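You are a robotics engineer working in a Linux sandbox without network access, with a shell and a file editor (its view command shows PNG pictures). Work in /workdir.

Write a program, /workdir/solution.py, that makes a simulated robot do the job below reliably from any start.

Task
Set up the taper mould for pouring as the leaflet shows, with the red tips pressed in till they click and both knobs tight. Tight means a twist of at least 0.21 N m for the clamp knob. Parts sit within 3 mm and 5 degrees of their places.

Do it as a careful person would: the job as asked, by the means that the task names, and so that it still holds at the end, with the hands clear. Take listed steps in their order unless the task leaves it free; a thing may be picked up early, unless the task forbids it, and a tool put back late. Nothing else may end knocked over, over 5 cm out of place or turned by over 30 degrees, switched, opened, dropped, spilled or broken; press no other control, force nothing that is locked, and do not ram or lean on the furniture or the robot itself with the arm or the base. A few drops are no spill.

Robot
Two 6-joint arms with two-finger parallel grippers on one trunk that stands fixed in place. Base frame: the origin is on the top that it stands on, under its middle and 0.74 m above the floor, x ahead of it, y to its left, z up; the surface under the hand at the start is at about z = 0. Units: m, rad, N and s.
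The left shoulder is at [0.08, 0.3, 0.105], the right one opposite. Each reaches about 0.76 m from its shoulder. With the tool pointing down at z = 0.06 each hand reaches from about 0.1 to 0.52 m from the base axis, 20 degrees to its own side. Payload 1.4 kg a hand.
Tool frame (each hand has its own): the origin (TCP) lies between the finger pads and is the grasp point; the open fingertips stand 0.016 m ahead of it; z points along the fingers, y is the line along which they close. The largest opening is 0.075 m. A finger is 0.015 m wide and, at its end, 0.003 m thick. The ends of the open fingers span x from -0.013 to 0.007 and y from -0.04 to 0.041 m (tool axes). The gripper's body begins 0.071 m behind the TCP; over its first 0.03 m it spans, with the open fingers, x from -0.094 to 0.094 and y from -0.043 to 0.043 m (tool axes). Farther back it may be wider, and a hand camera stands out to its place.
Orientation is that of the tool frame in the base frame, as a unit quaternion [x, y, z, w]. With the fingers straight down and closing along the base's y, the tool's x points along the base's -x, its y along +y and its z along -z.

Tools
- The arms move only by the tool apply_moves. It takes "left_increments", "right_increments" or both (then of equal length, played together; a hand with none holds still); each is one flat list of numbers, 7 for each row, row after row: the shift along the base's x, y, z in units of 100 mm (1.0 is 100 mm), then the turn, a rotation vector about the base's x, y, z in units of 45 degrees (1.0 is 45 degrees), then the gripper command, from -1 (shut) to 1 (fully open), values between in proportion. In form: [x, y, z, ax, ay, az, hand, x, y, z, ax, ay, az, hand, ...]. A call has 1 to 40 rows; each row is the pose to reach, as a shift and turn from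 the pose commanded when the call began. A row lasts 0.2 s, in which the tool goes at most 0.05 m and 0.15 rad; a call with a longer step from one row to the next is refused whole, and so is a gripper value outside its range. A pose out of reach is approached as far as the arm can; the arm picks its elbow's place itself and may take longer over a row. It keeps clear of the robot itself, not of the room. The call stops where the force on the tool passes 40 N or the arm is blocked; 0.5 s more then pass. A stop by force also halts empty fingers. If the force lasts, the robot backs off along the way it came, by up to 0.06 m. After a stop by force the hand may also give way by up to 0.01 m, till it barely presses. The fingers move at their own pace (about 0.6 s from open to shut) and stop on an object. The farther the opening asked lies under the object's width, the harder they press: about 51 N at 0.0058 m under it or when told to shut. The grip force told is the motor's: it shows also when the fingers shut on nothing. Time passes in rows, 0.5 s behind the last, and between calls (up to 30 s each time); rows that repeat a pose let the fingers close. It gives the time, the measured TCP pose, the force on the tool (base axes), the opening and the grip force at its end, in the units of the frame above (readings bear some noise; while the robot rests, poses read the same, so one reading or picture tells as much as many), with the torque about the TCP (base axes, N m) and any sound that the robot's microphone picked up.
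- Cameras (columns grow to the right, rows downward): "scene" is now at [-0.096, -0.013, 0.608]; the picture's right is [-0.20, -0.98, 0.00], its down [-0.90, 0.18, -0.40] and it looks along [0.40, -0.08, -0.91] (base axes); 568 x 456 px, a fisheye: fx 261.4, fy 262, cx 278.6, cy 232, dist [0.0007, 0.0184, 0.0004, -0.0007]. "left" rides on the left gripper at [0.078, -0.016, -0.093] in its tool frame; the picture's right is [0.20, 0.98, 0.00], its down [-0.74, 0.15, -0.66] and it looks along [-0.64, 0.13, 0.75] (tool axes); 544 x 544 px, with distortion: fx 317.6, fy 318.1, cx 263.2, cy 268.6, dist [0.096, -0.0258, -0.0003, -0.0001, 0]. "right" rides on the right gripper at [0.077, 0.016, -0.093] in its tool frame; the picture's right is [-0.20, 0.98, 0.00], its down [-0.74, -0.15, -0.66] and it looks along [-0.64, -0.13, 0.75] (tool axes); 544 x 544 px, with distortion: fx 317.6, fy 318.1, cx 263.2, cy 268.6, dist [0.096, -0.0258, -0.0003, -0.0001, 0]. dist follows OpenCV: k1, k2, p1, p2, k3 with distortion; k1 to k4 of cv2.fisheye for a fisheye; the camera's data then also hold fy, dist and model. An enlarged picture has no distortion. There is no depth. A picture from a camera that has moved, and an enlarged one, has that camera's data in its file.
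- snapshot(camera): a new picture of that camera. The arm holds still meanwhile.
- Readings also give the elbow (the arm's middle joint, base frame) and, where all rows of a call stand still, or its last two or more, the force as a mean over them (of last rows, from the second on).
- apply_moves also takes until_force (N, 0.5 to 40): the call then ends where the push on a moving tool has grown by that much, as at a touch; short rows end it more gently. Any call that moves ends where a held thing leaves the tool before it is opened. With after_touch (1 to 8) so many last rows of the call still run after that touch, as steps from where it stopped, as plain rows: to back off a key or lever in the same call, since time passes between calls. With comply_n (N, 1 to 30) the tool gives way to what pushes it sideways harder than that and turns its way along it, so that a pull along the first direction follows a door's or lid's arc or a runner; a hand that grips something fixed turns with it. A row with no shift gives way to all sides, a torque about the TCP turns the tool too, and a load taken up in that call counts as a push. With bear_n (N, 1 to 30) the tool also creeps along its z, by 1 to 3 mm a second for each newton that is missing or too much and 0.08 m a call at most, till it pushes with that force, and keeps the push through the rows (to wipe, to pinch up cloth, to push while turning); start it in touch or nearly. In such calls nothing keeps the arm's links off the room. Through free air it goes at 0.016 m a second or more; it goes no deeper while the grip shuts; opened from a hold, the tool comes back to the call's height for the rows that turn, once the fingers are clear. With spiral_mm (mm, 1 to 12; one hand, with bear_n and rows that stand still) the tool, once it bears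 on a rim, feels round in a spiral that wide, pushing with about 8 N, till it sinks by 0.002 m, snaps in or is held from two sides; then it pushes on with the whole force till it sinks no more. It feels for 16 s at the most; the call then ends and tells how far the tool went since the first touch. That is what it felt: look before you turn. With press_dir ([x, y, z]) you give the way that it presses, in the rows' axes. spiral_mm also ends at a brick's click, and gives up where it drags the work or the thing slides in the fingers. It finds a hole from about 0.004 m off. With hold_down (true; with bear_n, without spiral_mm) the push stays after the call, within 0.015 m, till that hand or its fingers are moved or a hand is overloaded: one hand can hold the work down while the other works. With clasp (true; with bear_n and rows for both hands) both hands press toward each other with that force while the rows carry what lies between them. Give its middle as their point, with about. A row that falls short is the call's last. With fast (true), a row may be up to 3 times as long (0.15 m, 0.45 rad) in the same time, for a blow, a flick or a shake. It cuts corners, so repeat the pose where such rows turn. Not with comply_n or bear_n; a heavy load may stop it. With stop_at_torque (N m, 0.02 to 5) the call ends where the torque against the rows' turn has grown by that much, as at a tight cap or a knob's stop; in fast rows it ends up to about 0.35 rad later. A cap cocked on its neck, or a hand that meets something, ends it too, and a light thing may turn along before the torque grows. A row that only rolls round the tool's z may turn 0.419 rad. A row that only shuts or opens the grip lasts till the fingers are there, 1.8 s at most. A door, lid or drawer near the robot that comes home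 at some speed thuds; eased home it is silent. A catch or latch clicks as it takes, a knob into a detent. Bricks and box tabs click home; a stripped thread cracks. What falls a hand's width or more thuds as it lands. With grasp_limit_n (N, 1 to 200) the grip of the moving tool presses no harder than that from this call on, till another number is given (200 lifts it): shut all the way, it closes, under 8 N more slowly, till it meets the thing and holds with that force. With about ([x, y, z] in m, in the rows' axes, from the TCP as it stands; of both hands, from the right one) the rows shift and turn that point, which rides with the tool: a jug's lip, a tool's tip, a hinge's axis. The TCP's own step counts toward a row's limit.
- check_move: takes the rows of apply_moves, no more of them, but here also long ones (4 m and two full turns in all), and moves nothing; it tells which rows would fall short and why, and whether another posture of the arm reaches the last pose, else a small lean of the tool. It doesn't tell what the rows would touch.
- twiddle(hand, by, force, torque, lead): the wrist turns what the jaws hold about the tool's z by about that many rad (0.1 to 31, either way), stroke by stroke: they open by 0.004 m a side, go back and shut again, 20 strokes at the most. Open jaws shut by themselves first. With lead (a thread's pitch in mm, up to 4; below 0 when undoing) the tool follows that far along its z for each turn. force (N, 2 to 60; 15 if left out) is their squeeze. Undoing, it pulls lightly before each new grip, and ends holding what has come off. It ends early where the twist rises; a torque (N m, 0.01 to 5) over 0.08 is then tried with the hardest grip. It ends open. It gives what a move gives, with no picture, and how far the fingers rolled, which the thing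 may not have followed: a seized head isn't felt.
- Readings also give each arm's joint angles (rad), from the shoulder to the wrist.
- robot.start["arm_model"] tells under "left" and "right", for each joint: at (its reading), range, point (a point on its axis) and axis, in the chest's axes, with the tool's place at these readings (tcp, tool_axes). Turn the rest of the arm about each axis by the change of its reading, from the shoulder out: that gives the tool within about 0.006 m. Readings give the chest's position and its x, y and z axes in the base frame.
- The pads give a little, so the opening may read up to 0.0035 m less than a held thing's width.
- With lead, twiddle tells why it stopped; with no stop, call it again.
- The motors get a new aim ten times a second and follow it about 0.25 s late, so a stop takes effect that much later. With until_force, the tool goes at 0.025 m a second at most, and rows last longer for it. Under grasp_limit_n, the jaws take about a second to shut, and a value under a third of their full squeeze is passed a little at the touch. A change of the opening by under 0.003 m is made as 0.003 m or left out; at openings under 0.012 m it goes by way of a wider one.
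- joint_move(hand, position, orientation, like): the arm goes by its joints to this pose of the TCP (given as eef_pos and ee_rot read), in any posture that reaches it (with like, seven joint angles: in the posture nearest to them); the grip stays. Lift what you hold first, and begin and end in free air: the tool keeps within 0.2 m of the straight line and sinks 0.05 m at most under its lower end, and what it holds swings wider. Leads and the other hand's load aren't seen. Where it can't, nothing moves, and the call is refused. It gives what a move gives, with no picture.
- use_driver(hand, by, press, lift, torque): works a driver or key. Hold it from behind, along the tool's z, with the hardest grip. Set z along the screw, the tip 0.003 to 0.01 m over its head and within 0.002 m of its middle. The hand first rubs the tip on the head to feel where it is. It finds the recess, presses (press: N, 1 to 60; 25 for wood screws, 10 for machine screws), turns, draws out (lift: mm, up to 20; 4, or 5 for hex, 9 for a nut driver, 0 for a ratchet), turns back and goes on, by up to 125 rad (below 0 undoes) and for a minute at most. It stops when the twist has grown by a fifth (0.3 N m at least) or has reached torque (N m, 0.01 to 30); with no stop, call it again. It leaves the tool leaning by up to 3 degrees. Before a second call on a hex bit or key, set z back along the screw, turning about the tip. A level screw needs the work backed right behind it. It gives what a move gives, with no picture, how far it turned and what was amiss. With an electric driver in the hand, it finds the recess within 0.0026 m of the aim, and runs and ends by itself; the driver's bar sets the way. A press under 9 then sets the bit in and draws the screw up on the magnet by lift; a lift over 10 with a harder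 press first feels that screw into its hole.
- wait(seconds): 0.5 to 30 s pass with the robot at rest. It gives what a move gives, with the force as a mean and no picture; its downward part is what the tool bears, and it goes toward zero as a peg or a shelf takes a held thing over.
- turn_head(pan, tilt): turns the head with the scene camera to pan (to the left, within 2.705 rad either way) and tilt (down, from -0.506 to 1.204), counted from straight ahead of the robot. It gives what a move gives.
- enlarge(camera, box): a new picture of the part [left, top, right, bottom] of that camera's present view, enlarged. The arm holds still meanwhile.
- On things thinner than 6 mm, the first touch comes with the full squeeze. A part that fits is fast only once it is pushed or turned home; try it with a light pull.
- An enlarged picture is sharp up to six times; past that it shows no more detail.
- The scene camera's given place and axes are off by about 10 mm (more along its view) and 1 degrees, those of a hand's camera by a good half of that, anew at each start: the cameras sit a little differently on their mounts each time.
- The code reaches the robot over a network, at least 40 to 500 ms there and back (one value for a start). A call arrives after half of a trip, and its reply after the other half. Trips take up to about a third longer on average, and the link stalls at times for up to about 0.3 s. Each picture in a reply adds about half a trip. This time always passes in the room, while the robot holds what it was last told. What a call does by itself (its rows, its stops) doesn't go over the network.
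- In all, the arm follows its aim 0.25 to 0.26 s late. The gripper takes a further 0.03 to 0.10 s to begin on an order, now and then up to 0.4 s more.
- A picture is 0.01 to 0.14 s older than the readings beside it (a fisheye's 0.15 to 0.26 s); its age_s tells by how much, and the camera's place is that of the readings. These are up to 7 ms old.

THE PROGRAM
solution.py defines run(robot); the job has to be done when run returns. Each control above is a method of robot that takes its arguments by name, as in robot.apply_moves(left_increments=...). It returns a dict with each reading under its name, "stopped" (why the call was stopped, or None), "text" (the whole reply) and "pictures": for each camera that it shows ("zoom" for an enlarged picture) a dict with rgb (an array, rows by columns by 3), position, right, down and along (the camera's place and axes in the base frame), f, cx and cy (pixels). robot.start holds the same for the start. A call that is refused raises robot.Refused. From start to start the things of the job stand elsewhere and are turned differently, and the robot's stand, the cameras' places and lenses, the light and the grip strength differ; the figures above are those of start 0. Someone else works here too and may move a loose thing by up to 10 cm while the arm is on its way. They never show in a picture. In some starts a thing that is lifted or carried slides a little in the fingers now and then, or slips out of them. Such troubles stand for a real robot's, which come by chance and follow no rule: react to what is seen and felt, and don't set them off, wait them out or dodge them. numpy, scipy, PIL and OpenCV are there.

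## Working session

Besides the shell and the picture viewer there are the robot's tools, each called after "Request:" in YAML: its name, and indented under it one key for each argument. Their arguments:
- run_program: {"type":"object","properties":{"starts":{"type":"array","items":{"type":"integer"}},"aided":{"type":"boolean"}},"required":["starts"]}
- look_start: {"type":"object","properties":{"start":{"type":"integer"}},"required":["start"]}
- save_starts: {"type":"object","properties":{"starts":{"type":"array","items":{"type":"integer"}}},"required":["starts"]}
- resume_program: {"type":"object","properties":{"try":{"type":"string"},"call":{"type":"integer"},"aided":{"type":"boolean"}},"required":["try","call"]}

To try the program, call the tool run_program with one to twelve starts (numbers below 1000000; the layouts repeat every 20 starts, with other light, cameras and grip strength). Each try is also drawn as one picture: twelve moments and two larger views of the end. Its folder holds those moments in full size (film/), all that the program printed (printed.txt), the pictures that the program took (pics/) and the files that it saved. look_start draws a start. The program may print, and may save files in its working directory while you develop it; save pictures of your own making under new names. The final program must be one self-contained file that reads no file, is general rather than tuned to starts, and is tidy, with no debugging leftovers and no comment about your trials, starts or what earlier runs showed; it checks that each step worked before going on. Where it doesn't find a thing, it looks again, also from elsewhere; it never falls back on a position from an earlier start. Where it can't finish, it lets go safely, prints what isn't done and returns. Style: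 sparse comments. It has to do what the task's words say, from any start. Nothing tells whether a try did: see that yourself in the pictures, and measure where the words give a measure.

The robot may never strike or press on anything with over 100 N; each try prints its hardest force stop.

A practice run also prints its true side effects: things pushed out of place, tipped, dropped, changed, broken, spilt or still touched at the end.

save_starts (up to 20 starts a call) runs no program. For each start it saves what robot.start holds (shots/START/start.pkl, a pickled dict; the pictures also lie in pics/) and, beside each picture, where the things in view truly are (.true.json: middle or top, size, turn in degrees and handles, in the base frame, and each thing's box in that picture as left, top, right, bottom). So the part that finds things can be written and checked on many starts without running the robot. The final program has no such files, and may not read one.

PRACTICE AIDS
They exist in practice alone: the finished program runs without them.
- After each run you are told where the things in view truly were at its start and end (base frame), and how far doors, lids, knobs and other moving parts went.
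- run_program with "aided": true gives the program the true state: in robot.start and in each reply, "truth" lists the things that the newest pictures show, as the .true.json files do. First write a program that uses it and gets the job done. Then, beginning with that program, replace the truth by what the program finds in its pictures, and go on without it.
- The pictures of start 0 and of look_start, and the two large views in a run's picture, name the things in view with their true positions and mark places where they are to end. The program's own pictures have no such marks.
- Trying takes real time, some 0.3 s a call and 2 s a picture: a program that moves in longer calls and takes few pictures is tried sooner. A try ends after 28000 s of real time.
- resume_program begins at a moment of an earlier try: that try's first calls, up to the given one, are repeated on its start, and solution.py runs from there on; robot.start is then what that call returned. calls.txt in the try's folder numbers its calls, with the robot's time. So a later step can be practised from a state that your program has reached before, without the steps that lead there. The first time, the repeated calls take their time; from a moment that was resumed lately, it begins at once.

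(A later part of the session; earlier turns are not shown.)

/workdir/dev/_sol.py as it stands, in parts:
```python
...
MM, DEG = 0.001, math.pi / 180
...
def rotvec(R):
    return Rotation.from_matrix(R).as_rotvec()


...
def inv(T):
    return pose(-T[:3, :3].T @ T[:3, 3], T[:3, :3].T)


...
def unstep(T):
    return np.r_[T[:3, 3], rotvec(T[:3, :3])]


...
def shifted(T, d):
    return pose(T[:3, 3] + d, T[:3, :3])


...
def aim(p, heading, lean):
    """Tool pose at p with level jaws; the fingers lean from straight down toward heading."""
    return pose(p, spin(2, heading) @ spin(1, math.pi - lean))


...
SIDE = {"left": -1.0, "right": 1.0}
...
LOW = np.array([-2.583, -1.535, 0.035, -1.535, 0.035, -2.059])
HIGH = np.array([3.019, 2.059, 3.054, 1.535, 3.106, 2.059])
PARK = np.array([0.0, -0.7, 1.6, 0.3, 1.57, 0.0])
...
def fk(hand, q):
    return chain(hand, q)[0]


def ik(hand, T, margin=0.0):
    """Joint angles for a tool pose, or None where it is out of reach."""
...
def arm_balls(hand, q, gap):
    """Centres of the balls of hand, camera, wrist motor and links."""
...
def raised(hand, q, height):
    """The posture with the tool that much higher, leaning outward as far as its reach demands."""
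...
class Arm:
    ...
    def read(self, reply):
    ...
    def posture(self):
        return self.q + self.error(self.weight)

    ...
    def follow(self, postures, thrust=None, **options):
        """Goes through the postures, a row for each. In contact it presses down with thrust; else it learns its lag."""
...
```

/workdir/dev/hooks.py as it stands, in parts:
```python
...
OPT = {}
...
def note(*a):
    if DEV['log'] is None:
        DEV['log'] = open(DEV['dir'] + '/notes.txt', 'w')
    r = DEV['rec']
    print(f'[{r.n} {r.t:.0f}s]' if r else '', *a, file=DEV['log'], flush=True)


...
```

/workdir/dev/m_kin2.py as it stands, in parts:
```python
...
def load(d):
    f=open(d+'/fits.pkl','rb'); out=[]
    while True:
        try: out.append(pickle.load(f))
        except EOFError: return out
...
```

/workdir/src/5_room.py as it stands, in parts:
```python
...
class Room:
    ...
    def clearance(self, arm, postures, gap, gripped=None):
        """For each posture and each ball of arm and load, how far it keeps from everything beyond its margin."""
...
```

```bash
cd /workdir && sed -n 261,500p src/7_job*; cat dev/hooks.py; cat dev/ed.py; cat dev/build.py; ls dev
```

```text
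            hold = at(inv(T), PAD) * [body.kind.long, 0, 1]
            return np.array([at(T, hold)[1], T[1, 2], T[1, 0] * body.kind.long])

        body.loosen(adjoint(pose(at(inv(body.T), PAD))) @ spread(2.7, 1 + 2 * body.kind.long, 0.7, 1))
        body.constrain(residual, [0.4 * MM, 0.5 * DEG, 0.5 * DEG])

    def sight(self, way):
        """Looks at the held part and its place, with the hand's camera and from above. Tells whether both are seen."""
        room, arm, body, guide = self.room, way.arm, way.body, way.guide
        if not arm.holds():
            raise Trouble(f"the {body.kind.name} has slipped out")
        spots = [body.corners(), at(way.goal(), np.array([body.kind.low, body.kind.high]) * 1.5)]
        place_seen = part_seen = False
        for camera, wide in ((arm.camera, True), (arm.camera, False), (room.scene, True)):
            view = room.look(camera, np.vstack(spots + [guide.corners()] * wide))
            if wide:
                place_seen |= bool(room.check(camera, room.base, spread(2, 1, 0.1, 0.1), view))
            if guide is not room.base or not wide:
                room.check(camera, guide, None, view)
            part_seen |= bool(room.check(camera, body, arm.play(SLIDE), view))
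        return place_seen and part_seen

    def carry(self, arm, guide, seat, ledge, press):
        """Brings the held part over a seat, turned as suits the arm."""
        room, body = self.room, arm.held
        if not arm.holds():
            raise Trouble(f"the {body.kind.name} has slipped out")
        way = Way(arm, guide, seat, ledge, press)
        cost, turn = rate_places(room, arm, body, way.goal(), [inv(body.T)], ledge)[0]
        if cost == math.inf:
            return None
        way.seat = way.seat @ flat(0, 0, 0, turn)
        room.travel(arm, arm.reach(way.tool(ledge + HOVER + 5 * MM)))
        return way

    def insert(self, way):
        """Gets the held part as far in as it will go. Tells whether it clicked."""
        for _ in range(4):
            if not way.entered():
                way.hover()
            if not self.sight(way) and not way.entered():
                raise Trouble(f"the {way.body.kind.name} or its place is not seen")
            way.report("hover")  # dev
            clicked = way.lower()
            if not clicked and way.height() > 2.5 * MM and way.arm.holds():
                way.feel()
                clicked = way.lower()
            way.body.loosen(way.arm.play(CREEP))
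            self.sight(way)
            way.report("down")  # dev
            if clicked or way.home():
                return clicked
        if not way.entered():
            way.hover()
            self.put_down(way.arm)
            raise Trouble(f"the {way.body.kind.name} doesn't go in")
        return False

    def release(self, way):
        arm, body = way.arm, way.body
        body.attach(way.guide)
        arm.held = None
        arm.open_to(body.kind.width + SNUG)
        arm.back_off(BACK)

    def place(self, arm, guide, seat):
        room, body, kind = self.room, arm.held, arm.held.kind
        way = Way(arm, guide, seat, kind.ledge, kind.press)
        if not way.entered():
            way = self.carry(arm, guide, seat, kind.ledge, kind.press)
        if way is None:
            self.put_down(arm)
            raise Trouble(f"the {kind.name} can't be put in as it is held")
        clicked = self.insert(way)
        if kind is KNOB:
            Thread(room, way).screw()
        self.release(way)
        body.loosen(spread(1, 1, 2))
        seen = any(room.check(camera, body, spread(2, 2, 6)) for camera in (arm.camera, room.scene))
        way.report("released")  # dev
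        if not (clicked or way.home(3.5 * MM if kind is KNOB else 2.5 * MM)):
            raise Trouble(f"the {kind.name} is not right down")
        note("SEATED", kind.name, "" if seen else "UNSEEN")  # dev
        body.put(way.seat @ flat(0, 0, 0, yaw_of(way.miss()) * (kind is KNOB)), spread(kind.play, 0.1, 0.3, 0.1), guide)
        body.seated = True

    def put_down(self, arm, spots=None):
        """Sets the held part back where it came from, or on the bare table."""
        body = arm.held
        places = [(None, T) for T in spots or self.room.free_spots(body)[:30] if body.kind is not PIN]
        for holder, T in places if spots else [self.origin] + places:
            way = self.carry(arm, holder, T, body.kind.draw - 8 * MM if holder else 0, 4)
            if way:
                way.hover()
                way.lower()
                self.release(way)
                body.put(way.seat, spread(1.5, 1.5, 0.1, 0.1), holder)
                return
        raise Trouble(f"there is no place for the {body.kind.name}")

    def prospect(self, body, goals):
        """What it would cost to bring a part to a goal with the mould at its full height."""
        room, shadow = self.room, self.room.parts[SHADOW][0]
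        if ORDER.index(body.kind) > ORDER.index(TUBE):
            shadow.put(room.base.T, spread(0, 0))
        cost = min(plan(room, body, goal, body.kind.ledge)[0] for goal in goals)
        shadow.known = False
        return cost

    def relay(self, body, goals):
        """Moves a part to a spot from which a hand can bring it to a goal."""
        room, was, options, spots = self.room, (body.T, body.parent), [], self.room.free_spots(body)
        for spot in [spots[k] for k in room.rng.permutation(len(spots))[:80]]:
            body.T, body.parent = spot, None
            onward = self.prospect(body, goals)
            body.T, body.parent = was
            if onward < math.inf:
                cost, arm, G = plan(room, body, spot, 0)
                options += [(cost + onward, arm, G, spot)] * int(cost < math.inf)
            if len(options) == 8:
                break
        if not options:
            raise Trouble(f"the {body.kind.name} is out of reach")
        cost, arm, G, spot = min(options, key=lambda option: option[0])
        note("==== RELAY", body.kind.name, arm.hand, cost, spot[:2, 3], yaw_of(spot) / DEG)  # dev
        self.pick(arm, body, G, body.kind.draw)
        self.put_down(arm, [spot])

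    def make_room(self):
        """Moves aside what the growing mould would put out of reach."""
        room = self.room
        for body in room.parts[TROUGH] + room.parts[KNOB] + room.parts[BRIDGE]:
            under = room.base.world() @ pose(TROUGH.seats[0] * (body.kind is BRIDGE))
            goals = [under @ pose(seat) for seat in body.kind.seats]
            if body.known and self.prospect(body, goals) > 20 and room.base.kind.shape.distance(at(inv(room.base.T), body.corners())).min() < 0.08:
                self.relay(body, goals)

    def pairs(self, kind):
        """Waiting parts and free seats, those on the left first; a part that is half in keeps its seat."""
        room = self.room
        guide, parts = room.parts[kind.guide][0], room.parts[kind]
        waiting = sorted((b for b in parts if b.found() and not b.seated), key=lambda b: (b.parent is not guide, -b.middle()[1]))
        seats = sorted(map(pose, kind.seats), key=lambda seat: -(guide.world() @ seat)[1, 3])
        users = [[b for b in parts if b.found() and b.parent is guide and length(b.T[:2, 3] - seat[:2, 3]) < 0.015] for seat in seats]
        return [(body, seat) for body in waiting for seat, user in zip(seats, users)
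                if body in user or not user and body.parent is not guide]

    def fit(self, kind):
        """Brings one part of a kind into place."""
        room = self.room
        self.finder.search([BASE, kind] + [holder for holder in HOLDERS if HOLDERS[holder][0] is kind])
        guide, pairs = room.parts[kind.guide][0], self.pairs(kind)
        if not pairs or not guide.found():
            raise Trouble(f"no {kind.name if guide.found() else guide.kind.name} is found")
        arm = self.busy()
        if arm:
            return self.place(arm, guide, next(seat for body, seat in pairs if body is arm.held))
        for body, seat in pairs:
            cost, arm, G = plan(room, body, guide.world() @ seat, kind.ledge)
            note("==== PLAN", kind.name, arm.hand, "cost %.1f lean %.0f" % (cost, 180 - tilt_of(G) / DEG), seat[0, 3])  # dev
            if cost < math.inf:
                self.pick(arm, body, G, kind.draw * (body.parent is not guide))
                return self.place(arm, guide, seat)
        first = pairs[0][0]
        if first.parent is guide:
            raise Trouble(f"the {kind.name} can't be gripped again")
        self.relay(first, [guide.world() @ seat for body, seat in pairs if body is first])

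    def withdraw(self):
        """Takes both arms out of the way; only a part that is held stays in the hand."""
        for arm in self.room.arms:
            if arm.held and not arm.holds():
                note("LOST", arm.held.kind.name, arm.held.middle(), [(t["centre"], t["tilt"]) for t in DEV["rec"].truth if t["name"] == NAMES[arm.held.kind.name]])  # dev
                arm.held.put(self.origin[1], spread(3, 3, 0.3, 0.5), self.origin[0])
                arm.held.known, arm.held = False, None
            if not arm.held and arm.opening == 0:
                arm.relax()
                arm.open_to(arm.gap + 0.012)
                arm.back_off(BACK)
        for arm in sorted(self.room.arms, key=lambda arm: arm.world()[2, 3]):
            self.room.park(arm)

    def attempt(self, action, *args):
        """Does a step; where it fails, clears the view and takes stock."""
        try:
            action(*args)
        except (Trouble, self.robot.Refused) as trouble:
            print("Looking again:", trouble)
            note("!!!! TROUBLE", trouble)  # dev
            self.withdraw()
            self.finder.review()
            halt(trouble)  # dev

    def assemble(self):
        for kind in ORDER:
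            parts = self.room.parts[kind]
            if kind is BRACE and not parts[0].seated:
                self.attempt(self.make_room)
            for _ in range(kind.count + 6):
                if not all(body.seated for body in parts):
                    checkpoint(self, kind)  # dev
                    self.attempt(self.fit, kind)
            if not all(body.seated for body in parts):
                raise Trouble(f"a {kind.name} could not be fitted")

    def finish(self):
        if self.busy() and self.busy().holds():
            self.put_down(self.busy())
        self.withdraw()
        self.room.check(self.room.scene, self.room.base)  # dev
        state(self.room)  # dev

    def report(self):
        left = [(sum(not body.seated for body in self.room.parts[kind]), kind.name) for kind in ORDER]
        left = ", ".join(f"{count} x {name}" for count, name in left if count)
        print(f"Not done: {left} still to be fitted." if left else "The mould is set up.")


def run(robot):
    robot = Rec(robot)  # dev
    if resume(robot):  # dev
        return  # dev
    job = Job(robot)
    if "main" in OPT:  # dev
        return globals()[OPT["main"]](job)  # dev
    for stage in (job.begin, job.assemble, job.finish):
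        try:
            stage()
        except (Trouble, robot.Refused) as trouble:
            print("Stopped:", trouble)
            note("!!!! STOPPED", trouble)  # dev
    job.report()


# ================================================================ dev hooks
import os, pickle, time, sys
np.set_printoptions(precision=2, suppress=True, linewidth=200)
OPT = {}
DEV = dict(rec=None, log=None, k=0, dir='.')


def note(*a):
    if DEV['log'] is None:
        DEV['log'] = open(DEV['dir'] + '/notes.txt', 'w')
    r = DEV['rec']
    print(f'[{r.n} {r.t:.0f}s]' if r else '', *a, file=DEV['log'], flush=True)


def trace(view, body, M, x, edges, shown, share, surprise, A, z):
    DEV['k'] += 1
    arm = view.camera.parent
    with open(DEV['dir'] + '/fits.pkl', 'ab') as f:
        pickle.dump(dict(k=DEV['k'], n=DEV['rec'].n, cam=view.camera.name, kind=body.kind.name, slot=int(body.slots[0]), M=M, x=x, A=A, z=z, lens=view.camera.lens, share=share, shown=shown, world=body.world(), camT=view.camera.T,
                         q=arm and arm.q, way=arm and arm.way, sent=arm and arm.sent, held=bool(arm and arm.held), truth=DEV['rec'].truth), f)
    note(f'  see#{DEV["k"]} {view.camera.name} {body.kind.name} n={len(edges)} shown={shown:.2f} share={share:.2f} chi={surprise:.0f}',
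         (x[:3] / MM).round(1), (x[3:6] / DEG).round(1))
    if share > 0.4:
        uv, normal, J, scale = view.project(M, x, edges)
        d, s = view.nearest_edges(uv, normal, edges['cue'], max(3, round(np.median(scale) * 1.2 * MM)))
        with open(DEV['dir'] + '/res.pkl', 'ab') as f:
            pickle.dump((DEV['k'], view.camera.name, body.kind.name, edges, (d / scale / MM).astype('f4'), s.astype('f4'), scale.astype('f4')), f)
    if OPT.get('draw', True):
        im = view.rgb[..., ::-1].copy()
        for X, c in ((np.zeros(7), (255, 0, 255)), (x, (0, 255, 0))):
            for p in view.project(M, X, edges)[0]:
                if np.abs(p).max() < 2000:
                    cv2.circle(im, tuple(np.rint(p * 8).astype(int).tolist()), 7, c, -1, cv2.LINE_AA, 3)
        cv2.imwrite(f'{DEV["dir"]}/see{DEV["k"]:04d}.jpg', im, [cv2.IMWRITE_JPEG_QUALITY, 80])


NAMES = dict(base='mould base', tip='mould tip', brace='tube brace', tube='mould tube', trough='pouring trough',
             knob='clamp knob', bridge='wick bridge', pin='wick pin')


def state(room, only=None):
    truth = DEV['rec'].truth
    for b in room.bodies():
        if only is not None and b not in only:
            continue
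        m = b.middle()
        c = [t for t in truth if t['name'] == NAMES.get(b.kind.name)]
        t = min(c, key=lambda t: length(t['centre'] - m)) if c else None
        sd = np.sqrt(np.diag(b.against(None) @ room.belief.P @ b.against(None).T))
        note('   ', b.kind.name, (m / MM).round(1), 'yaw %.1f tilt %.1f' % (yaw_of(b.world()) / DEG, tilt_of(b.world()) / DEG), 'sd', (sd[:3] / MM).round(1),
             *(('true', (np.array(t['centre']) / MM).round(), t['yaw'], t['tilt']) if t and length(t['centre'] - m) < 0.05 else ()))


class Rec:
    def __init__(s, robot):
        s.r, s.Refused, s.start, s.n, s.t, s.truth = robot, robot.Refused, robot.start, 0, 0.0, []
        s.f = None if type(robot).__name__ == 'Replay' else open('log.pkl', 'wb')
        DEV['rec'] = s
        s.put('start', {}, robot.start)

    def put(s, name, kw, r):
        s.t = r.get('time', s.t)
        t = r.get('truth')
        if t:
            s.truth = t['things'] if isinstance(t, dict) else t
        if s.f:
            d = dict(r, pictures={c: dict(p, rgb=None) for c, p in r.get('pictures', {}).items()})
            pickle.dump(dict(n=s.n, name=name, kw=kw, r=d, tag=''), s.f)
            s.f.flush()

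    def __getattr__(s, name):
        if name.startswith('__'):
        f = getattr(s.r, name)

        def g(**kw):
            r = f(**kw)
            s.n += 1
            if s.n > OPT.get('cap', 2500):
                raise SystemError('call cap')
            s.put(name, kw, r)
            return r
        return g


def sounds(r):
    return [l for l in r['text'].splitlines() if not l.startswith(('left', 'right', 'time', 'chest', 'head'))] or ''


def true_of(body):
    m = body.middle()
    c = [t for t in DEV['rec'].truth if t['name'] == NAMES.get(body.kind.name) and length(t['centre'] - m) < 0.02]
    return ('true', c[0]['centre'], c[0]['foot_top_z'], c[0]['tilt']) if c else ()


def _ids():
    g = globals()
    return {k: v for k, v in g.items() if isinstance(v, Kind) or k in ('Job', 'Room', 'Finder', 'Belief', 'Arm', 'Camera', 'Body', 'Shape', 'Frame', 'View', 'Survey', 'Way', 'Thread')}


def checkpoint(job, kind, extra=None):
    job.extra = extra
    ids = {id(v): k for k, v in _ids().items()}
    ids[id(job.robot)] = 'robot'

    class P(pickle.Pickler):
        def persistent_id(s, o):
            return ids.get(id(o))
    for a in job.room.arms:
        a.reply = dict(a.reply, pictures={})
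    with open(f'{DEV["dir"]}/cp{DEV["rec"].n:04d}.pkl', 'wb') as f:
        P(f).dump(job)
    if OPT.get('until') == kind.name:
        raise Trouble('until ' + kind.name)


def halt(trouble):
    DEV['troubles'] = DEV.get('troubles', 0) + 1
    if DEV['troubles'] >= OPT.get('troubles', 99):
        raise Trouble('too many troubles')


def load_checkpoint(path, robot):
    ids = dict(_ids(), robot=robot)

    class U(pickle.Unpickler):
        def persistent_load(s, k):
            return ids[k]
    return U(open(path, 'rb')).load()


def resume(robot):
    if 'cp' not in OPT:
        return False
    job = load_checkpoint(OPT['cp'], robot)
    robot.n = int(OPT['cp'][-8:-4])
    try:
        (OPT.get('then') or Job.assemble)(job)
    except Trouble as trouble:
        print("Not done:", trouble)
    return True


def collect(job):
    global SLACK
    SLACK = 0.3 * DEG
    room = job.room
    job.begin()
    for arm in room.arms:
        room.park(room.other(arm))
        options = []
        for body, xs in ((room.base, (-0.08, 0, 0.08)), (room.parts[TROUGH][0], (0,)), (room.parts[BRACE][0], (0,))):
            for x in xs:
                for q in room.viewpoints(arm, at(body.world(), (x, 0, 0.03)), (0.17, 0.23, 0.3)):
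                    uv = arm.camera.pixel(body.corners(), fk(arm.hand, q) @ arm.camera.T)
                    options.append((body, q, -np.maximum(np.abs(uv - arm.camera.c) / arm.camera.c - 0.9, 0).sum()))
        Q, framed = np.array([o[1] for o in options]), np.array([o[2] + 3 * (o[0] is room.base) for o in options])
        novelty = length(Q - arm.posture())
        for _ in range(OPT.get('views', 24)):
            body, q, f = options[(novelty + 0.1 * framed - 0.15 * length(Q - arm.posture())).argmax()]
            novelty = np.minimum(novelty, length(Q - q))
            try:
                room.travel(arm, q)
            except Trouble:
                continue
            room.see(room.look(arm.camera, body.corners()), body)
def sub(p,a,b):
    p='/workdir/'+(p if '/' in p else __import__('glob').glob(f'/workdir/src/{p}_*.py')[0][9:])
    t=open(p).read(); assert t.count(a)==1,(p,t.count(a),a); open(p,'w').write(t.replace(a,b))
def cut(p,a,b,new):
    p='/workdir/'+(p if '/' in p else __import__('glob').glob(f'/workdir/src/{p}_*.py')[0][9:])
    t=open(p).read(); i=t.index(a); j=t.index(b,i) if b else len(t); open(p,'w').write(t[:i]+new+t[j:])
"""build.py [dev]: concatenate src into solution.py; without dev, lines marked '# dev' are dropped"""
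import sys,glob
def text(dev):
    t=''.join(open(f).read() for f in sorted(glob.glob('/workdir/src/[0-9]_*.py')))
    if not dev: return ''.join(l for l in t.splitlines(True) if not l.rstrip().endswith('# dev'))
    return t+open('/workdir/dev/hooks.py').read()
if __name__=='__main__':
    dev=len(sys.argv)>1
    t=text(dev)+''.join('\n'+a for a in sys.argv[2:])+('\n' if dev else '')
    compile(t,'solution.py','exec'); open('/workdir/solution.py','w').write(t); print(len(t.splitlines()),'lines')
__pycache__
_sol.py
a7.py
base005.pkl
build.py
calls.py
carve.py
ed.py
fake.py
hooks.py
hull-1.npy
hull1.npy
m_base.py
m_base2.py
m_fing.py
m_k.py
m_k2.py
m_k3.py
m_kin.py
m_kin2.py
m_kin3.py
m_knob.py
m_parts.py
m_ramp.py
meas.py
rec.py
replay.py
res.py
simple.py
t1.py
t_balls.py
t_balls2.py
t_c.py
t_c2.py
t_f.py
t_f2.py
t_f3.py
t_f4.py
t_find.py
t_k.py
t_p.py
t_p2.py
x.py
```

```bash
cd /workdir && cat dev/m_kin2.py; echo ------; cat dev/m_kin3.py; cat dev/calls.py; cat dev/fake.py
```

```text
import sys,pickle,glob; sys.path.insert(0,'/workdir/dev')
import build
exec(build.text(True))
from scipy.optimize import least_squares
def load(d):
    f=open(d+'/fits.pkl','rb'); out=[]
    while True:
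        try: out.append(pickle.load(f))
        except EOFError: return out
def data(d,hand):
    E=[e for e in load(d) if e['cam']==hand and e['share']>0.55 and e['shown']>0.25 and e['kind'] in('base','trough','brace')]
    keep=[]
    for e in E:
        if all(np.abs(e['q']-k['q']).max()>0.1 for k in keep): keep.append(e)
    return keep
def terms(hand,e,model):
    q,w=e['q'],e['way']; tau=own_weight(hand,q)
    T={'off':(np.ones(6),np.full(6,2*DEG)),
       'flex':(tau,np.array([0,.3,.3,1,1,1])*DEG),
       'way':(-w,np.full(6,.4*DEG)),
       'sign':(np.tanh(tau/np.array([1,.5,.5,.15,.15,.08])),np.array([0,.5,.5,.5,.5,.5])*DEG),
       'scale':(q-np.array([0,0,1.5,0,1.57,0]),np.full(6,1*DEG)),
       'sin':(np.sin(2*q),np.full(6,.5*DEG)),'cos':(np.cos(2*q),np.full(6,.5*DEG)),
       'quad':((q-np.array([0,0,1.5,0,1.57,0]))**2,np.full(6,.5*DEG)),}
    return [T[m] for m in model if m in T]
def fit(hand,E,model,verbose=False):
    kinds=sorted({e['kind'] for e in E}); W={k:[e['world'] for e in E if e['kind']==k][-1] for k in kinds}; C=E[-1]['camT']
    TT=[terms(hand,e,model) for e in E]; nt=len(TT[0]); sd=np.concatenate([t[1] for t in TT[0]]+[np.r_[10*MM,10*MM,10*MM,DEG,DEG,DEG,0.005]]+[np.r_[15*MM,15*MM,.2*MM,.1*DEG,.1*DEG,2*DEG]]*len(kinds)+[np.r_[[3*MM]*3,[1*DEG]*3]*('root' in model)])
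    Ws=[]
    for e in E:
        A=e['A']; R=np.eye(7)+A@FLOOR@A.T
        T,points,axes=chain(hand,e['q']); tw=np.c_[np.cross(points,axes),axes].T
        H=np.vstack([adjoint(inv(W[e['kind']]))@tw,np.zeros(6)])
        R=R+(A@H)@(A@H).T*(0.05*DEG)**2
        Ws.append(np.linalg.inv(np.linalg.cholesky(R)))
    def res(u,full=False):
        p=u*sd; out=[]; raw=[]
        he=p[6*nt:6*nt+7]
        for e,t,Wm in zip(E,TT,Ws):
            dq=sum(p[6*i:6*i+6]*t[i][0] for i in range(nt)); k=kinds.index(e['kind'])
            rt=pose(root(hand))@step(p[-6:])@pose(-root(hand))
            cam=rt@fk(hand,e['q']+dq)@C@step(he[:6]); body=W[e['kind']]@step(p[6*nt+7+6*k:][:6])
            x=np.r_[unstep(inv(e['M'])@inv(cam)@body),he[6]-e['lens']]
            out.append(Wm@(e['A']@x-e['z'])); raw.append(x[:6]-e['x'][:6])
        return (np.array(out),np.array(raw)) if full else np.r_[np.concatenate(out),u]
    u=np.zeros(len(sd))
    for it in range(3):
        r=res(u); J=np.array([(res(u+1e-4*v)-r)/1e-4 for v in np.eye(len(u))]).T
        u=u-np.linalg.lstsq(J,r,rcond=None)[0]
    r=res(u); ev=r@r+np.linalg.slogdet(J.T@J)[1]; o,raw=res(u,True)
    return dict(p=u*sd,sd=np.sqrt(np.diag(np.linalg.inv(J.T@J)))*sd,chi=(o**2).sum(1),ev=ev,raw=raw,nt=nt)
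if __name__=='__main__':
    D={(d[-2:],h):data(d,h) for d in sorted(glob.glob('/workdir/runs/028_*')) for h in SIDE}
    D={k:v for k,v in D.items() if len(v)>=14}
    print({k:len(v) for k,v in D.items()})
    for model in sys.argv[1:]:
        m=model.split(','); R={k:fit(k[1],E,m) for k,E in D.items()}
        print(model,'evidence %.0f'%sum(r['ev'] for r in R.values()),'chi/view',np.array([r['chi'].mean() for r in R.values()]).round(1))
        if model==sys.argv[-1]:
            for i,name in enumerate([x for x in m if x!='root']):
                print(name)
                for k,r in R.items(): print('  ',k,r['p'][6*i:6*i+6]/DEG,'+-',r['sd'][6*i:6*i+6]/DEG)
------
import sys; sys.path.insert(0,'/workdir/dev')
from m_kin2 import *
def cols(hand,e):
    q,w=e['q'],e['way']; tau=own_weight(hand,q); T,P,ax=chain(hand,q)
    R=lambda p,a:np.r_[np.cross(p,a),a]; S=lambda a:np.r_[a,0,0,0]
    tw=[R(P[j],ax[j]) for j in range(6)]; C={}
    for j in range(6):
        C[f'off{j+1}']=tw[j]*2*DEG; C[f'way{j+1}']=-w[j]*tw[j]*.12*DEG
        C[f'flex{j+1}']=tau[j]*tw[j]*[0,.1,.1,.6,.8,.5][j]*DEG
        C[f'sign{j+1}']=np.tanh(tau[j]/[1,.5,.5,.15,.15,.08][j])*tw[j]*.2*DEG
        C[f'scale{j+1}']=(q[j]-[0,0,1.5,0,1.57,0][j])*tw[j]*.5*DEG
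        C[f'sin{j+1}']=np.sin(q[j])*tw[j]*.5*DEG; C[f'cos{j+1}']=np.cos(q[j])*tw[j]*.5*DEG
        C[f'sin2_{j+1}']=np.sin(2*q[j])*tw[j]*.2*DEG; C[f'cos2_{j+1}']=np.cos(2*q[j])*tw[j]*.2*DEG
    X,Y,Z=np.eye(3); out=np.cross(ax[1],Z); up_,fo,wr=(unit(P[k+1]-P[k]) for k in (1,2,3))
    C.update(rootx=R(P[0],X)*DEG,rooty=R(P[0],Y)*DEG,rootz=S(Z)*3*MM,tw12=R(P[1],out)*DEG,r12=S(out)*3*MM,side=S(ax[1])*3*MM,
      uroll=R(P[1],up_)*DEG,uyaw=R(P[2],np.cross(up_,ax[1]))*DEG,ulen=S(up_)*3*MM,froll=R(P[2],fo)*DEG,fyaw=R(P[3],np.cross(fo,ax[1]))*DEG,flen=S(fo)*3*MM,
      wroll=R(P[3],wr)*DEG,wlen=S(wr)*3*MM,tw56=R(P[4],np.cross(ax[4],ax[5]))*DEG,d5=S(ax[4])*3*MM,d56=S(np.cross(ax[4],ax[5]))*3*MM,
      mfy=R(P[0],Y)*tau[1]*ax[1][1]*.1*DEG,mfx=R(P[0],X)*tau[1]*ax[1][0]*.1*DEG,sagz=S(Z)*tau[1]*.5*MM,rootdx=S(X)*3*MM,
      trunky=R(np.zeros(3),Y)*DEG,trunkx=R(np.zeros(3),X)*DEG,mountflex=R(P[0],ax[1])*tau[1]*.1*DEG)
    return C
def prepare(hand,E):
    r=fit(hand,E,['off','way','flex','root']); p=r['p']; kinds=sorted({e['kind'] for e in E})
    W={k:[e['world'] for e in E if e['kind']==k][-1] for k in kinds}; C0=E[-1]['camT']; he=p[18:25]
    rows=[]; names=None
    for e in E:
        t=terms(hand,e,['off','way','flex']); dq=sum(p[6*i:6*i+6]*t[i][0] for i in range(3)); k=kinds.index(e['kind'])
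        rt=pose(root(hand))@step(p[-6:])@pose(-root(hand)); cam=rt@fk(hand,e['q']+dq)@C0@step(he[:6]); body=W[e['kind']]@step(p[25+6*k:][:6])
        x=np.r_[unstep(inv(e['M'])@inv(cam)@body),he[6]-e['lens']]
        C=cols(hand,dict(e,q=e['q']+dq)); names=list(C); Ad=adjoint(inv(body)); T,P,ax=chain(hand,e['q']+dq); tw=np.c_[np.cross(P,ax),ax].T
        H=np.zeros((7,len(names)+7+6*len(kinds))); H[:6,:len(names)]=-Ad@np.array(list(C.values())).T
        sdh=np.r_[10*MM,10*MM,10*MM,DEG,DEG,DEG,0.005]; sdb=np.r_[15*MM,15*MM,.2*MM,.1*DEG,.1*DEG,2*DEG]
        H[:6,len(names):len(names)+6]=-Ad@adjoint(cam)*sdh[:6]; H[6,len(names)+6]=sdh[6]; H[:6,len(names)+7+6*k:][:,:6]=np.diag(sdb)
        # value at all-zero errors
        x0=x.copy(); x0[:6]+=Ad@(tw@dq+adjoint(pose(root(hand)))@p[-6:]+adjoint(cam)@he[:6])-p[25+6*k:][:6]; x0[6]-=he[6]
        A=e['A']; Hq=np.vstack([Ad@tw,np.zeros(6)])
        rows.append((A@H,e['z']-A@x0,np.eye(7)+A@FLOOR@A.T,A@Hq))
    return names,rows
def solve(prep,use,slack=0.05):
    names,rows=prep; idx=[names.index(n) for n in use]+list(range(len(names),rows[0][0].shape[1]))
    J=[];y=[];ld=0
    for H,z,R,Hq in rows:
        L=np.linalg.cholesky(R+Hq@Hq.T*(slack*DEG)**2); ld+=2*np.log(np.diag(L)).sum()
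        J.append(np.linalg.solve(L,H[:,idx])); y.append(np.linalg.solve(L,z))
    J=np.vstack(J);y=np.concatenate(y); N=J.T@J+np.eye(len(idx)); u=np.linalg.solve(N,J.T@y); r=y-J@u
    return r@r+u@u+np.linalg.slogdet(N)[1]+ld,u,np.sqrt(np.diag(np.linalg.inv(N))),(r@r)/len(rows)
if __name__=='__main__':
    D={(d[-2:],h):data(d,h) for d in sorted(glob.glob('/workdir/runs/028_*')) for h in SIDE}
    PR={k:prepare(k[1],E) for k,E in D.items() if len(E)>=14}; pickle.dump(PR,open('/tmp/pr.pkl','wb'))
    names=next(iter(PR.values()))[0]
    use=[f'{a}{j}' for a in('off','way','flex') for j in range(1,7)]
    ev=lambda u:sum(solve(p,u)[0] for p in PR.values())
    for it in range(6):
        e0=ev(use); g=sorted((ev(use+[n])-e0,n) for n in names if n not in use)
        print('%.0f'%e0,[(n,round(d)) for d,n in g[:7]]); 
        if g[0][0]>-3: break
        use.append(g[0][1])
    print('drop',sorted((round(ev([m for m in use if m!=n])-ev(use)),n) for n in use))
    U=np.array([solve(p,use)[1][:len(use)] for p in PR.values()]); S=np.array([solve(p,use)[2][:len(use)] for p in PR.values()])
    for i,n in enumerate(use): print(n,'mean %.2f sd %.2f post %.2f'%(U[:,i].mean(),U[:,i].std(),S[:,i].mean()))
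    print([(sl,round(sum(solve(p,use,sl)[0] for p in PR.values()))) for sl in (0.01,0.03,0.05,0.08,0.12)])
    for k,p in []:
        e,u,s,chi=solve(p,use); print(k,'off',2*u[:6],'extra',u[18:len(use)],'+-',s[18:len(use)],'chi %.1f'%chi)
import sys; sys.path.insert(0,'/workdir/dev')
import pickle,numpy as np
np.set_printoptions(precision=1,suppress=True,linewidth=200)
f=open(f'/workdir/runs/{sys.argv[1]}/log.pkl','rb'); a,b=int(sys.argv[2]),int(sys.argv[3]); base=None
while True:
    try: e=pickle.load(f)
    except EOFError: break
    if a<=e['n']<=b and e['name']=='apply_moves':
        r,kw=e['r'],e['kw']; h='left' if 'left_increments' in kw else 'right'; rows=np.reshape(kw[h+'_increments'],(-1,7))
        print(e['n'],'%.1f'%r['time'],h[0],len(rows),'d',rows[-1,:3]*100,rows[-1,3:6]*45,'g %.2f'%rows[-1,6],{k:v for k,v in kw.items() if 'incr' not in k} or '','pos',np.array(r[h+'_eef_pos'])*1000,'F',r[h+'_ft_force'],'M',r[h+'_moment'],'gap %.1f'%(r[h+'_finger_gap']*1000),r[h+'_grip_force'],r['stopped'] or '')
"""fake.py LAYOUT [slip call numbers]: kinematic stand-in, vision always says yes"""
from t_p import *
import traceback
class Fake:
    class Refused(Exception): pass
    def __init__(s,job):
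        s.job=job; s.T={a.hand:fk(a.hand,a.q) for a in job.room.arms}; s.gap={h:.05 for h in s.T}; s.t=0; s.n=0; s.strokes=0; s.slips=[]
        s.start=s.reply()
    def reply(s,stopped=None):
        r=dict(time=s.t,stopped=stopped,text='',pictures={})
        for h,T in s.T.items():
            q=ik(h,T,-.05); assert q is not None,(h,T)
            r.update({h+'_eef_pos':T[:3,3],h+'_ee_rot':Rotation.from_matrix(T[:3,:3]).as_quat(),h+'_joint angles':np.insert(q,2,0),h+'_finger_gap':s.gap[h],h+'_ft_force':[0,0,0],h+'_moment':[0,0,.5*(s.strokes%9==0)],h+'_grip_force':0})
        return r
    def apply_moves(s,**kw):
        s.n+=1
        for h in s.T:
            if h+'_increments' in kw:
                rows=np.reshape(kw[h+'_increments'],(-1,7)); x=rows[-1]; s.t+=.2*len(rows)+.5
                s.T[h]=pose(s.T[h][:3,3]+x[:3]/10,rot(x[3:6]*math.pi/4)@s.T[h][:3,:3])
                if x[6]>-1: s.gap[h]=(x[6]+1)/2*.075
                elif 'grasp_limit_n' in kw:
                    p=at(s.T[h],PAD); b=min((b for b in s.job.room.bodies() if b.kind in ORDER and not b.seated),key=lambda b:b.kind.shape.distance(at(inv(b.world()),[p]))[0]); s.gap[h]=b.kind.width
                elif s.n in s.slips: s.gap[h]=0
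        if 'stop_at_torque' in kw:
            s.strokes+=1
            if s.strokes%9==0: return s.reply('torque')
        return s.reply()
    def enlarge(s,camera,box):
        assert box[2]>box[0]
        return dict(pictures=dict(zoom=dict(rgb=np.zeros((64,64,3),'u1'),f=100,cx=32,cy=32)))
job=prepared(int(sys.argv[1])); f=Fake(job); f.slips=[int(a) for a in sys.argv[2:]]; r=Rec.__new__(Rec); r.__dict__.update(r=f,Refused=f.Refused,n=0,t=0,truth=[],f=None); DEV['rec']=r
job.robot=job.room.robot=r; job.origin=None
for a in job.room.arms: a.robot=r; a.sent=f.T[a.hand]; a.read(f.start); a.calibrated=False; a.lag*=0
S.STIFFNESS*=1e3; S.THREAD=1*MM
Room.see=lambda *a,**k: True
S.checkpoint=lambda *a:0
t=time.time(); job.assemble(); job.finish(); job.report(); print(r.n,'calls',f.t,'s','cpu',time.time()-t)
```

```bash
cd /workdir && python3 dev/calls.py 028_start28 79 84; python3 dev/calls.py 028_start30 125 128; python3 dev/calls.py 027_start32 86 90; nproc; free -g
```

```text
79 125.8 l 8 d [-17.8 110.9  14.6] [-13.3 -11.7 -44.5] g 1.00  pos [237.5 182.9 147.1] F [1.7, -1.3, 2.6] M [0.07, 0.07, 0.01] gap 74.9 0.1 
81 127.1 l 11 d [120.   52.4 -46.1] [-18.9  -2.8 -42.7] g 1.00  pos [241.9 182.5 218.6] F [-2.0, 0.6, -2.9] M [-0.02, -0.03, 0.02] gap 74.9 0.0 
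83 128.2 l 12 d [-38.5 -11.8  23.5] [31.4 -2.6 12.4] g 1.00  pos [240.6 181.6 219.9] F [-1.1, 0.1, -2.2] M [0.01, 0.01, -0.04] gap 74.9 0.0 
126 209.7 r 11 d [-118.1   53.9    5. ] [  2.4  -7.3 -60. ] g 1.00  pos [186.4  67.8 170.1] F [-0.6, -1.2, -0.2] M [0.01, 0.04, -0.02] gap 74.9 0.1 
128 211.8 r 5 d [  1.7  37.1 -38.2] [11.3 -8.6 15. ] g 1.00  pos [188.6 105.5 125.2] F [1.0, 3.9, 2.3] M [-0.04, 0.06, 0.02] gap 74.9 0.0 
87 122.8 r 18 d [ 100.2 -298.   423. ] [  10.7 -111.    -7.3] g 1.00  pos [ 307.8 -308.4  533.8] F [-0.4, 1.7, -0.1] M [0.01, 0.0, 0.0] gap 75.2 0.1 
88 128.5 l 25 d [-198.2  133.7 -512.2] [-102.    60.3   80. ] g 0.25  pos [ 94.2 435.3  80.5] F [-1.2, 0.2, 1.6] M [-0.05, 0.0, 0.0] gap 47.2 0.0 
90 131.1 l 9 d [ -0.8   3.7 -36.6] [-0.8 -0.5 -1.2] g 0.25  pos [ 98.1 442.   46.2] F [0.8, -0.2, 1.3] M [-0.03, 0.05, -0.01] gap 47.2 0.1 
2
               total        used        free      shared  buff/cache   available
Mem:               3           0           3           0           0           3
Swap:              0           0           0
```

```bash
cd /workdir && cat >> dev/hooks.py <<'EOF'


def probe(job):
    room, rng, out = job.room, np.random.default_rng(OPT.get('seed', 1)), []
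    for arm in room.arms:
        arm.follow(np.linspace(arm.posture(), PARK, 19)[1:])
    for arm in room.arms:
        q0, n = ik(arm.hand, arm.sent), 0
        while n < OPT.get('count', 150):
            T = aim((rng.uniform(-0.1, 0.35), rng.uniform(-0.25, 0.6) * -SIDE[arm.hand], rng.uniform(0.02, 0.25)), rng.uniform(-3.2, 3.2), rng.uniform(-0.5, 1.2))
            q = ik(arm.hand, T, -0.03)
            if q is None or room.clearance(arm, q[None], 0.05).min() > 0.02 and ik(arm.hand, T, 0.02) is not None:
                continue
            if arm_balls(arm.hand, q, 0.05)[:, 2].min() < 0.01:
                continue
            n += 1
            mid = raised(arm.hand, np.clip(q, LOW + .05, HIGH - .05), 0.1)
            Q = np.vstack([np.linspace(q0, mid, 14)[1:], np.linspace(mid, q, 26)[1:]])
            rows = [np.r_[10 * (T[:3, 3] - arm.sent[:3, 3]), rotvec(T[:3, :3] @ arm.sent[:3, :3].T) * 4 / math.pi, 1] for T in fk(arm.hand, Q)]
            try:
                r = job.robot.check_move(**{arm.hand + '_increments': np.ravel(rows).tolist()})
            except job.robot.Refused as e:
                r = dict(text='REFUSED ' + str(e))
            out.append((arm.hand, Q, r))
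            pickle.dump(out, open('probe.pkl', 'wb'))
    arm = room.arms[0]
    arm.follow(np.linspace(arm.posture(), [0.2, 0.2, 1.5, 1.0, 1.4, 0.3], 19)[1:])
    for k in range(3):
        T = shifted(arm.tcp, [0.0, 0.01 * k, 0.0])
        r = job.robot.joint_move(hand=arm.hand, position=T[:3, 3].tolist(), orientation=Rotation.from_matrix(T[:3, :3]).as_quat().tolist())
        note('joint_move', r['text'])
        arm.read(r)
        note(unstep(inv(T) @ arm.tcp) * 1000)
        arm.sent = T
        for d in (0.2, -0.2, 0.2, -0.2):
            arm.follow(np.linspace(arm.posture(), arm.posture() + d, 8)[1:])
            note('lag', (ik(arm.hand, arm.sent) - arm.q) / DEG)
EOF
python3 dev/build.py dev 'OPT=dict(cap=1300,main="probe")'
```

```text
2007 lines
```

Request:
run_program:
  starts: [14]
  aided: true

```text
start 14: the program ran to its end; ended at 63 s after 318 calls; force stops 0; side effects: none; picture: runs/029_start14/film.png
truly, at the start (base frame, m): mould base middle [0.318, 0.047, 0.068], turned -84.0 degrees; mould tube middle [0.392, 0.48, 0.06], turned -90.0 degrees; wick pin middle [0.362, -0.198, 0.085], turned -88.0 degrees; mould tube middle [0.392, 0.432, 0.06], turned -90.0 degrees; wick pin middle [0.363, -0.243, 0.085], turned -88.0 degrees; mould tube middle [0.392, 0.384, 0.06], turned -90.0 degrees; wick pin middle [0.364, -0.288, 0.085], turned -88.0 degrees; mould tube middle [0.392, 0.336, 0.06], turned -90.0 degrees; wick pin middle [0.366, -0.332, 0.085], turned -88.0 degrees; mould tube middle [0.391, 0.288, 0.06], turned -90.0 degrees; wick pin middle [0.367, -0.377, 0.085], turned -88.0 degrees; tube brace middle [0.483, -0.175, 0.017], turned -94.0 degrees; pouring trough middle [0.491, 0.226, 0.014], turned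 -89.0 degrees; wick bridge middle [0.408, 0.052, 0.006], turned -90.0 degrees; mould tip middle [0.293, 0.309, 0.012], turned 172.0 degrees; mould tip middle [0.201, 0.367, 0.012], turned 1.0 degrees
truly, at the end (base frame, m): mould base middle [0.318, 0.047, 0.068], turned -84.0 degrees; mould tube middle [0.392, 0.48, 0.06], turned -90.0 degrees; wick pin middle [0.362, -0.198, 0.085], turned -88.0 degrees; mould tube middle [0.392, 0.432, 0.06], turned -90.0 degrees; wick pin middle [0.363, -0.243, 0.085], turned -88.0 degrees; mould tube middle [0.392, 0.384, 0.06], turned -90.0 degrees; wick pin middle [0.364, -0.288, 0.085], turned -88.0 degrees; mould tube middle [0.392, 0.336, 0.06], turned -90.0 degrees; wick pin middle [0.366, -0.332, 0.085], turned -88.0 degrees; mould tube middle [0.391, 0.288, 0.06], turned -90.0 degrees; wick pin middle [0.367, -0.377, 0.085], turned -88.0 degrees; tube brace middle [0.483, -0.175, 0.017], turned -94.0 degrees; pouring trough middle [0.491, 0.226, 0.014], turned -89.0 degrees; wick bridge middle [0.408, 0.052, 0.006], turned -90.0 degrees; mould tip middle [0.293, 0.309, 0.012], turned 172.0 degrees; mould tip middle [0.201, 0.367, 0.012], turned 1.0 degrees
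```

```bash
cd /workdir && cat runs/029_start14/notes.txt | cut -c1-200 | grep -v "^left\|^right\|^chest\|^head" | head -40; python3 - <<'EOF'
import pickle,re,collections
o=pickle.load(open('/workdir/runs/029_start14/probe.pkl','rb'))
print(len(o))
for h,Q,r in o[:8]: print(h,{k:(v if k!='text' else v[:700]) for k,v in r.items() if k in('text',)}, list(r)[:6])
c=collections.Counter(re.sub(r'[\d.]+','#',w) for h,Q,r in o for w in set(re.findall(r'row \d+: ([^;]*);',r['text'])))
print(c)
EOF
```

```text
[304 35s] joint_move time: 35.4
[304 35s] [-0.08  0.36 -0.19  0.    0.    0.  ]
[305 37s] lag [0.25 0.54 0.51 0.27 0.41 0.37]
[306 40s] lag [-0.2  -0.8  -0.51 -0.41 -0.64 -0.41]
[307 42s] lag [0.42 0.7  0.17 0.41 0.69 0.71]
[308 44s] lag [-0.15 -0.84 -0.53 -0.56 -0.22 -0.23]
[309 45s] joint_move time: 44.7
[309 45s] [-2.01 -0.19  1.69 -6.46 -4.66 -2.13]
[310 47s] lag [0.11 0.92 0.26 0.34 0.31 0.5 ]
[311 49s] lag [-0.32 -0.84 -0.45 -0.39 -0.69 -0.42]
[312 51s] lag [0.27 0.5  0.55 0.3  0.43 0.39]
[313 53s] lag [-0.34 -0.6  -0.73 -0.39 -0.65 -0.65]
[314 54s] joint_move time: 54.0
[314 54s] [-2.8  -0.29  1.83 -7.97 -9.01 -1.26]
[315 56s] lag [0.3  0.59 0.7  0.27 0.47 0.49]
[316 58s] lag [-0.09 -0.82 -0.43 -0.5  -0.41 -0.16]
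[317 60s] lag [0.18 0.57 0.46 0.2  0.47 0.42]
[318 63s] lag [-0.46 -0.62 -0.58 -0.52 -0.69 -0.66]
300
left {'text': 'every row is in reach'} ['stopped', 'text', 'every row is in reach', 'truth', 'pictures']
left {'text': "left hand would fall short: row 18, 19, 20, 21, 22, 23, 24, 25, 26, 27, 28, 29, 30, 31, 32, 33, 34, 35, 36, 37, 38 (row 18: the arm would meet the robot's body; short by 0.007 m and 0.035 rad; no clear posture reaches the last pose from here)"} ['stopped', 'text', 'left hand would fall short', 'truth', 'pictures']
left {'text': "left hand would fall short: row 37, 38 (row 37: the arm would meet the robot's body; short by 0.004 m and 0.0 rad; no clear posture reaches the last pose from here; it does with the tool turned by [0.262, 0.0, -0.07] rad about the base axes)"} ['stopped', 'text', 'left hand would fall short', 'truth', 'pictures']
left {'text': 'every row is in reach'} ['stopped', 'text', 'every row is in reach', 'truth', 'pictures']
left {'text': 'left hand would fall short: row 12, 13, 14, 15, 16, 17, 18, 19, 20, 21, 22, 23, 24, 25, 26, 27, 28, 29, 30, 31, 32, 33, 34, 35, 36, 37, 38 (row 12: joint 4 at its end (1 is at the shoulder); short by 0.035 m and 4.276 rad; no clear posture reaches the last pose from here; it does with the tool turned by [0.0, -0.262, -0.035] rad about the base axes)'} ['stopped', 'text', 'left hand would fall short', 'truth', 'pictures']
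left {'text': 'every row is in reach'} ['stopped', 'text', 'every row is in reach', 'truth', 'pictures']
left {'text': "left hand would fall short: row 8, 9 (row 8: the arm would meet the robot's body; short by 0.009 m and 0.035 rad; another posture of the arm reaches the last pose)"} ['stopped', 'text', 'left hand would fall short', 'truth', 'pictures']
left {'text': 'every row is in reach'} ['stopped', 'text', 'every row is in reach', 'truth', 'pictures']
Counter({"the arm would meet the robot's body": 111, 'joint # at its end (# is at the shoulder)': 22, 'the arm would meet the other arm': 12, 'joint #, # at its end (# is at the shoulder)': 3})
```

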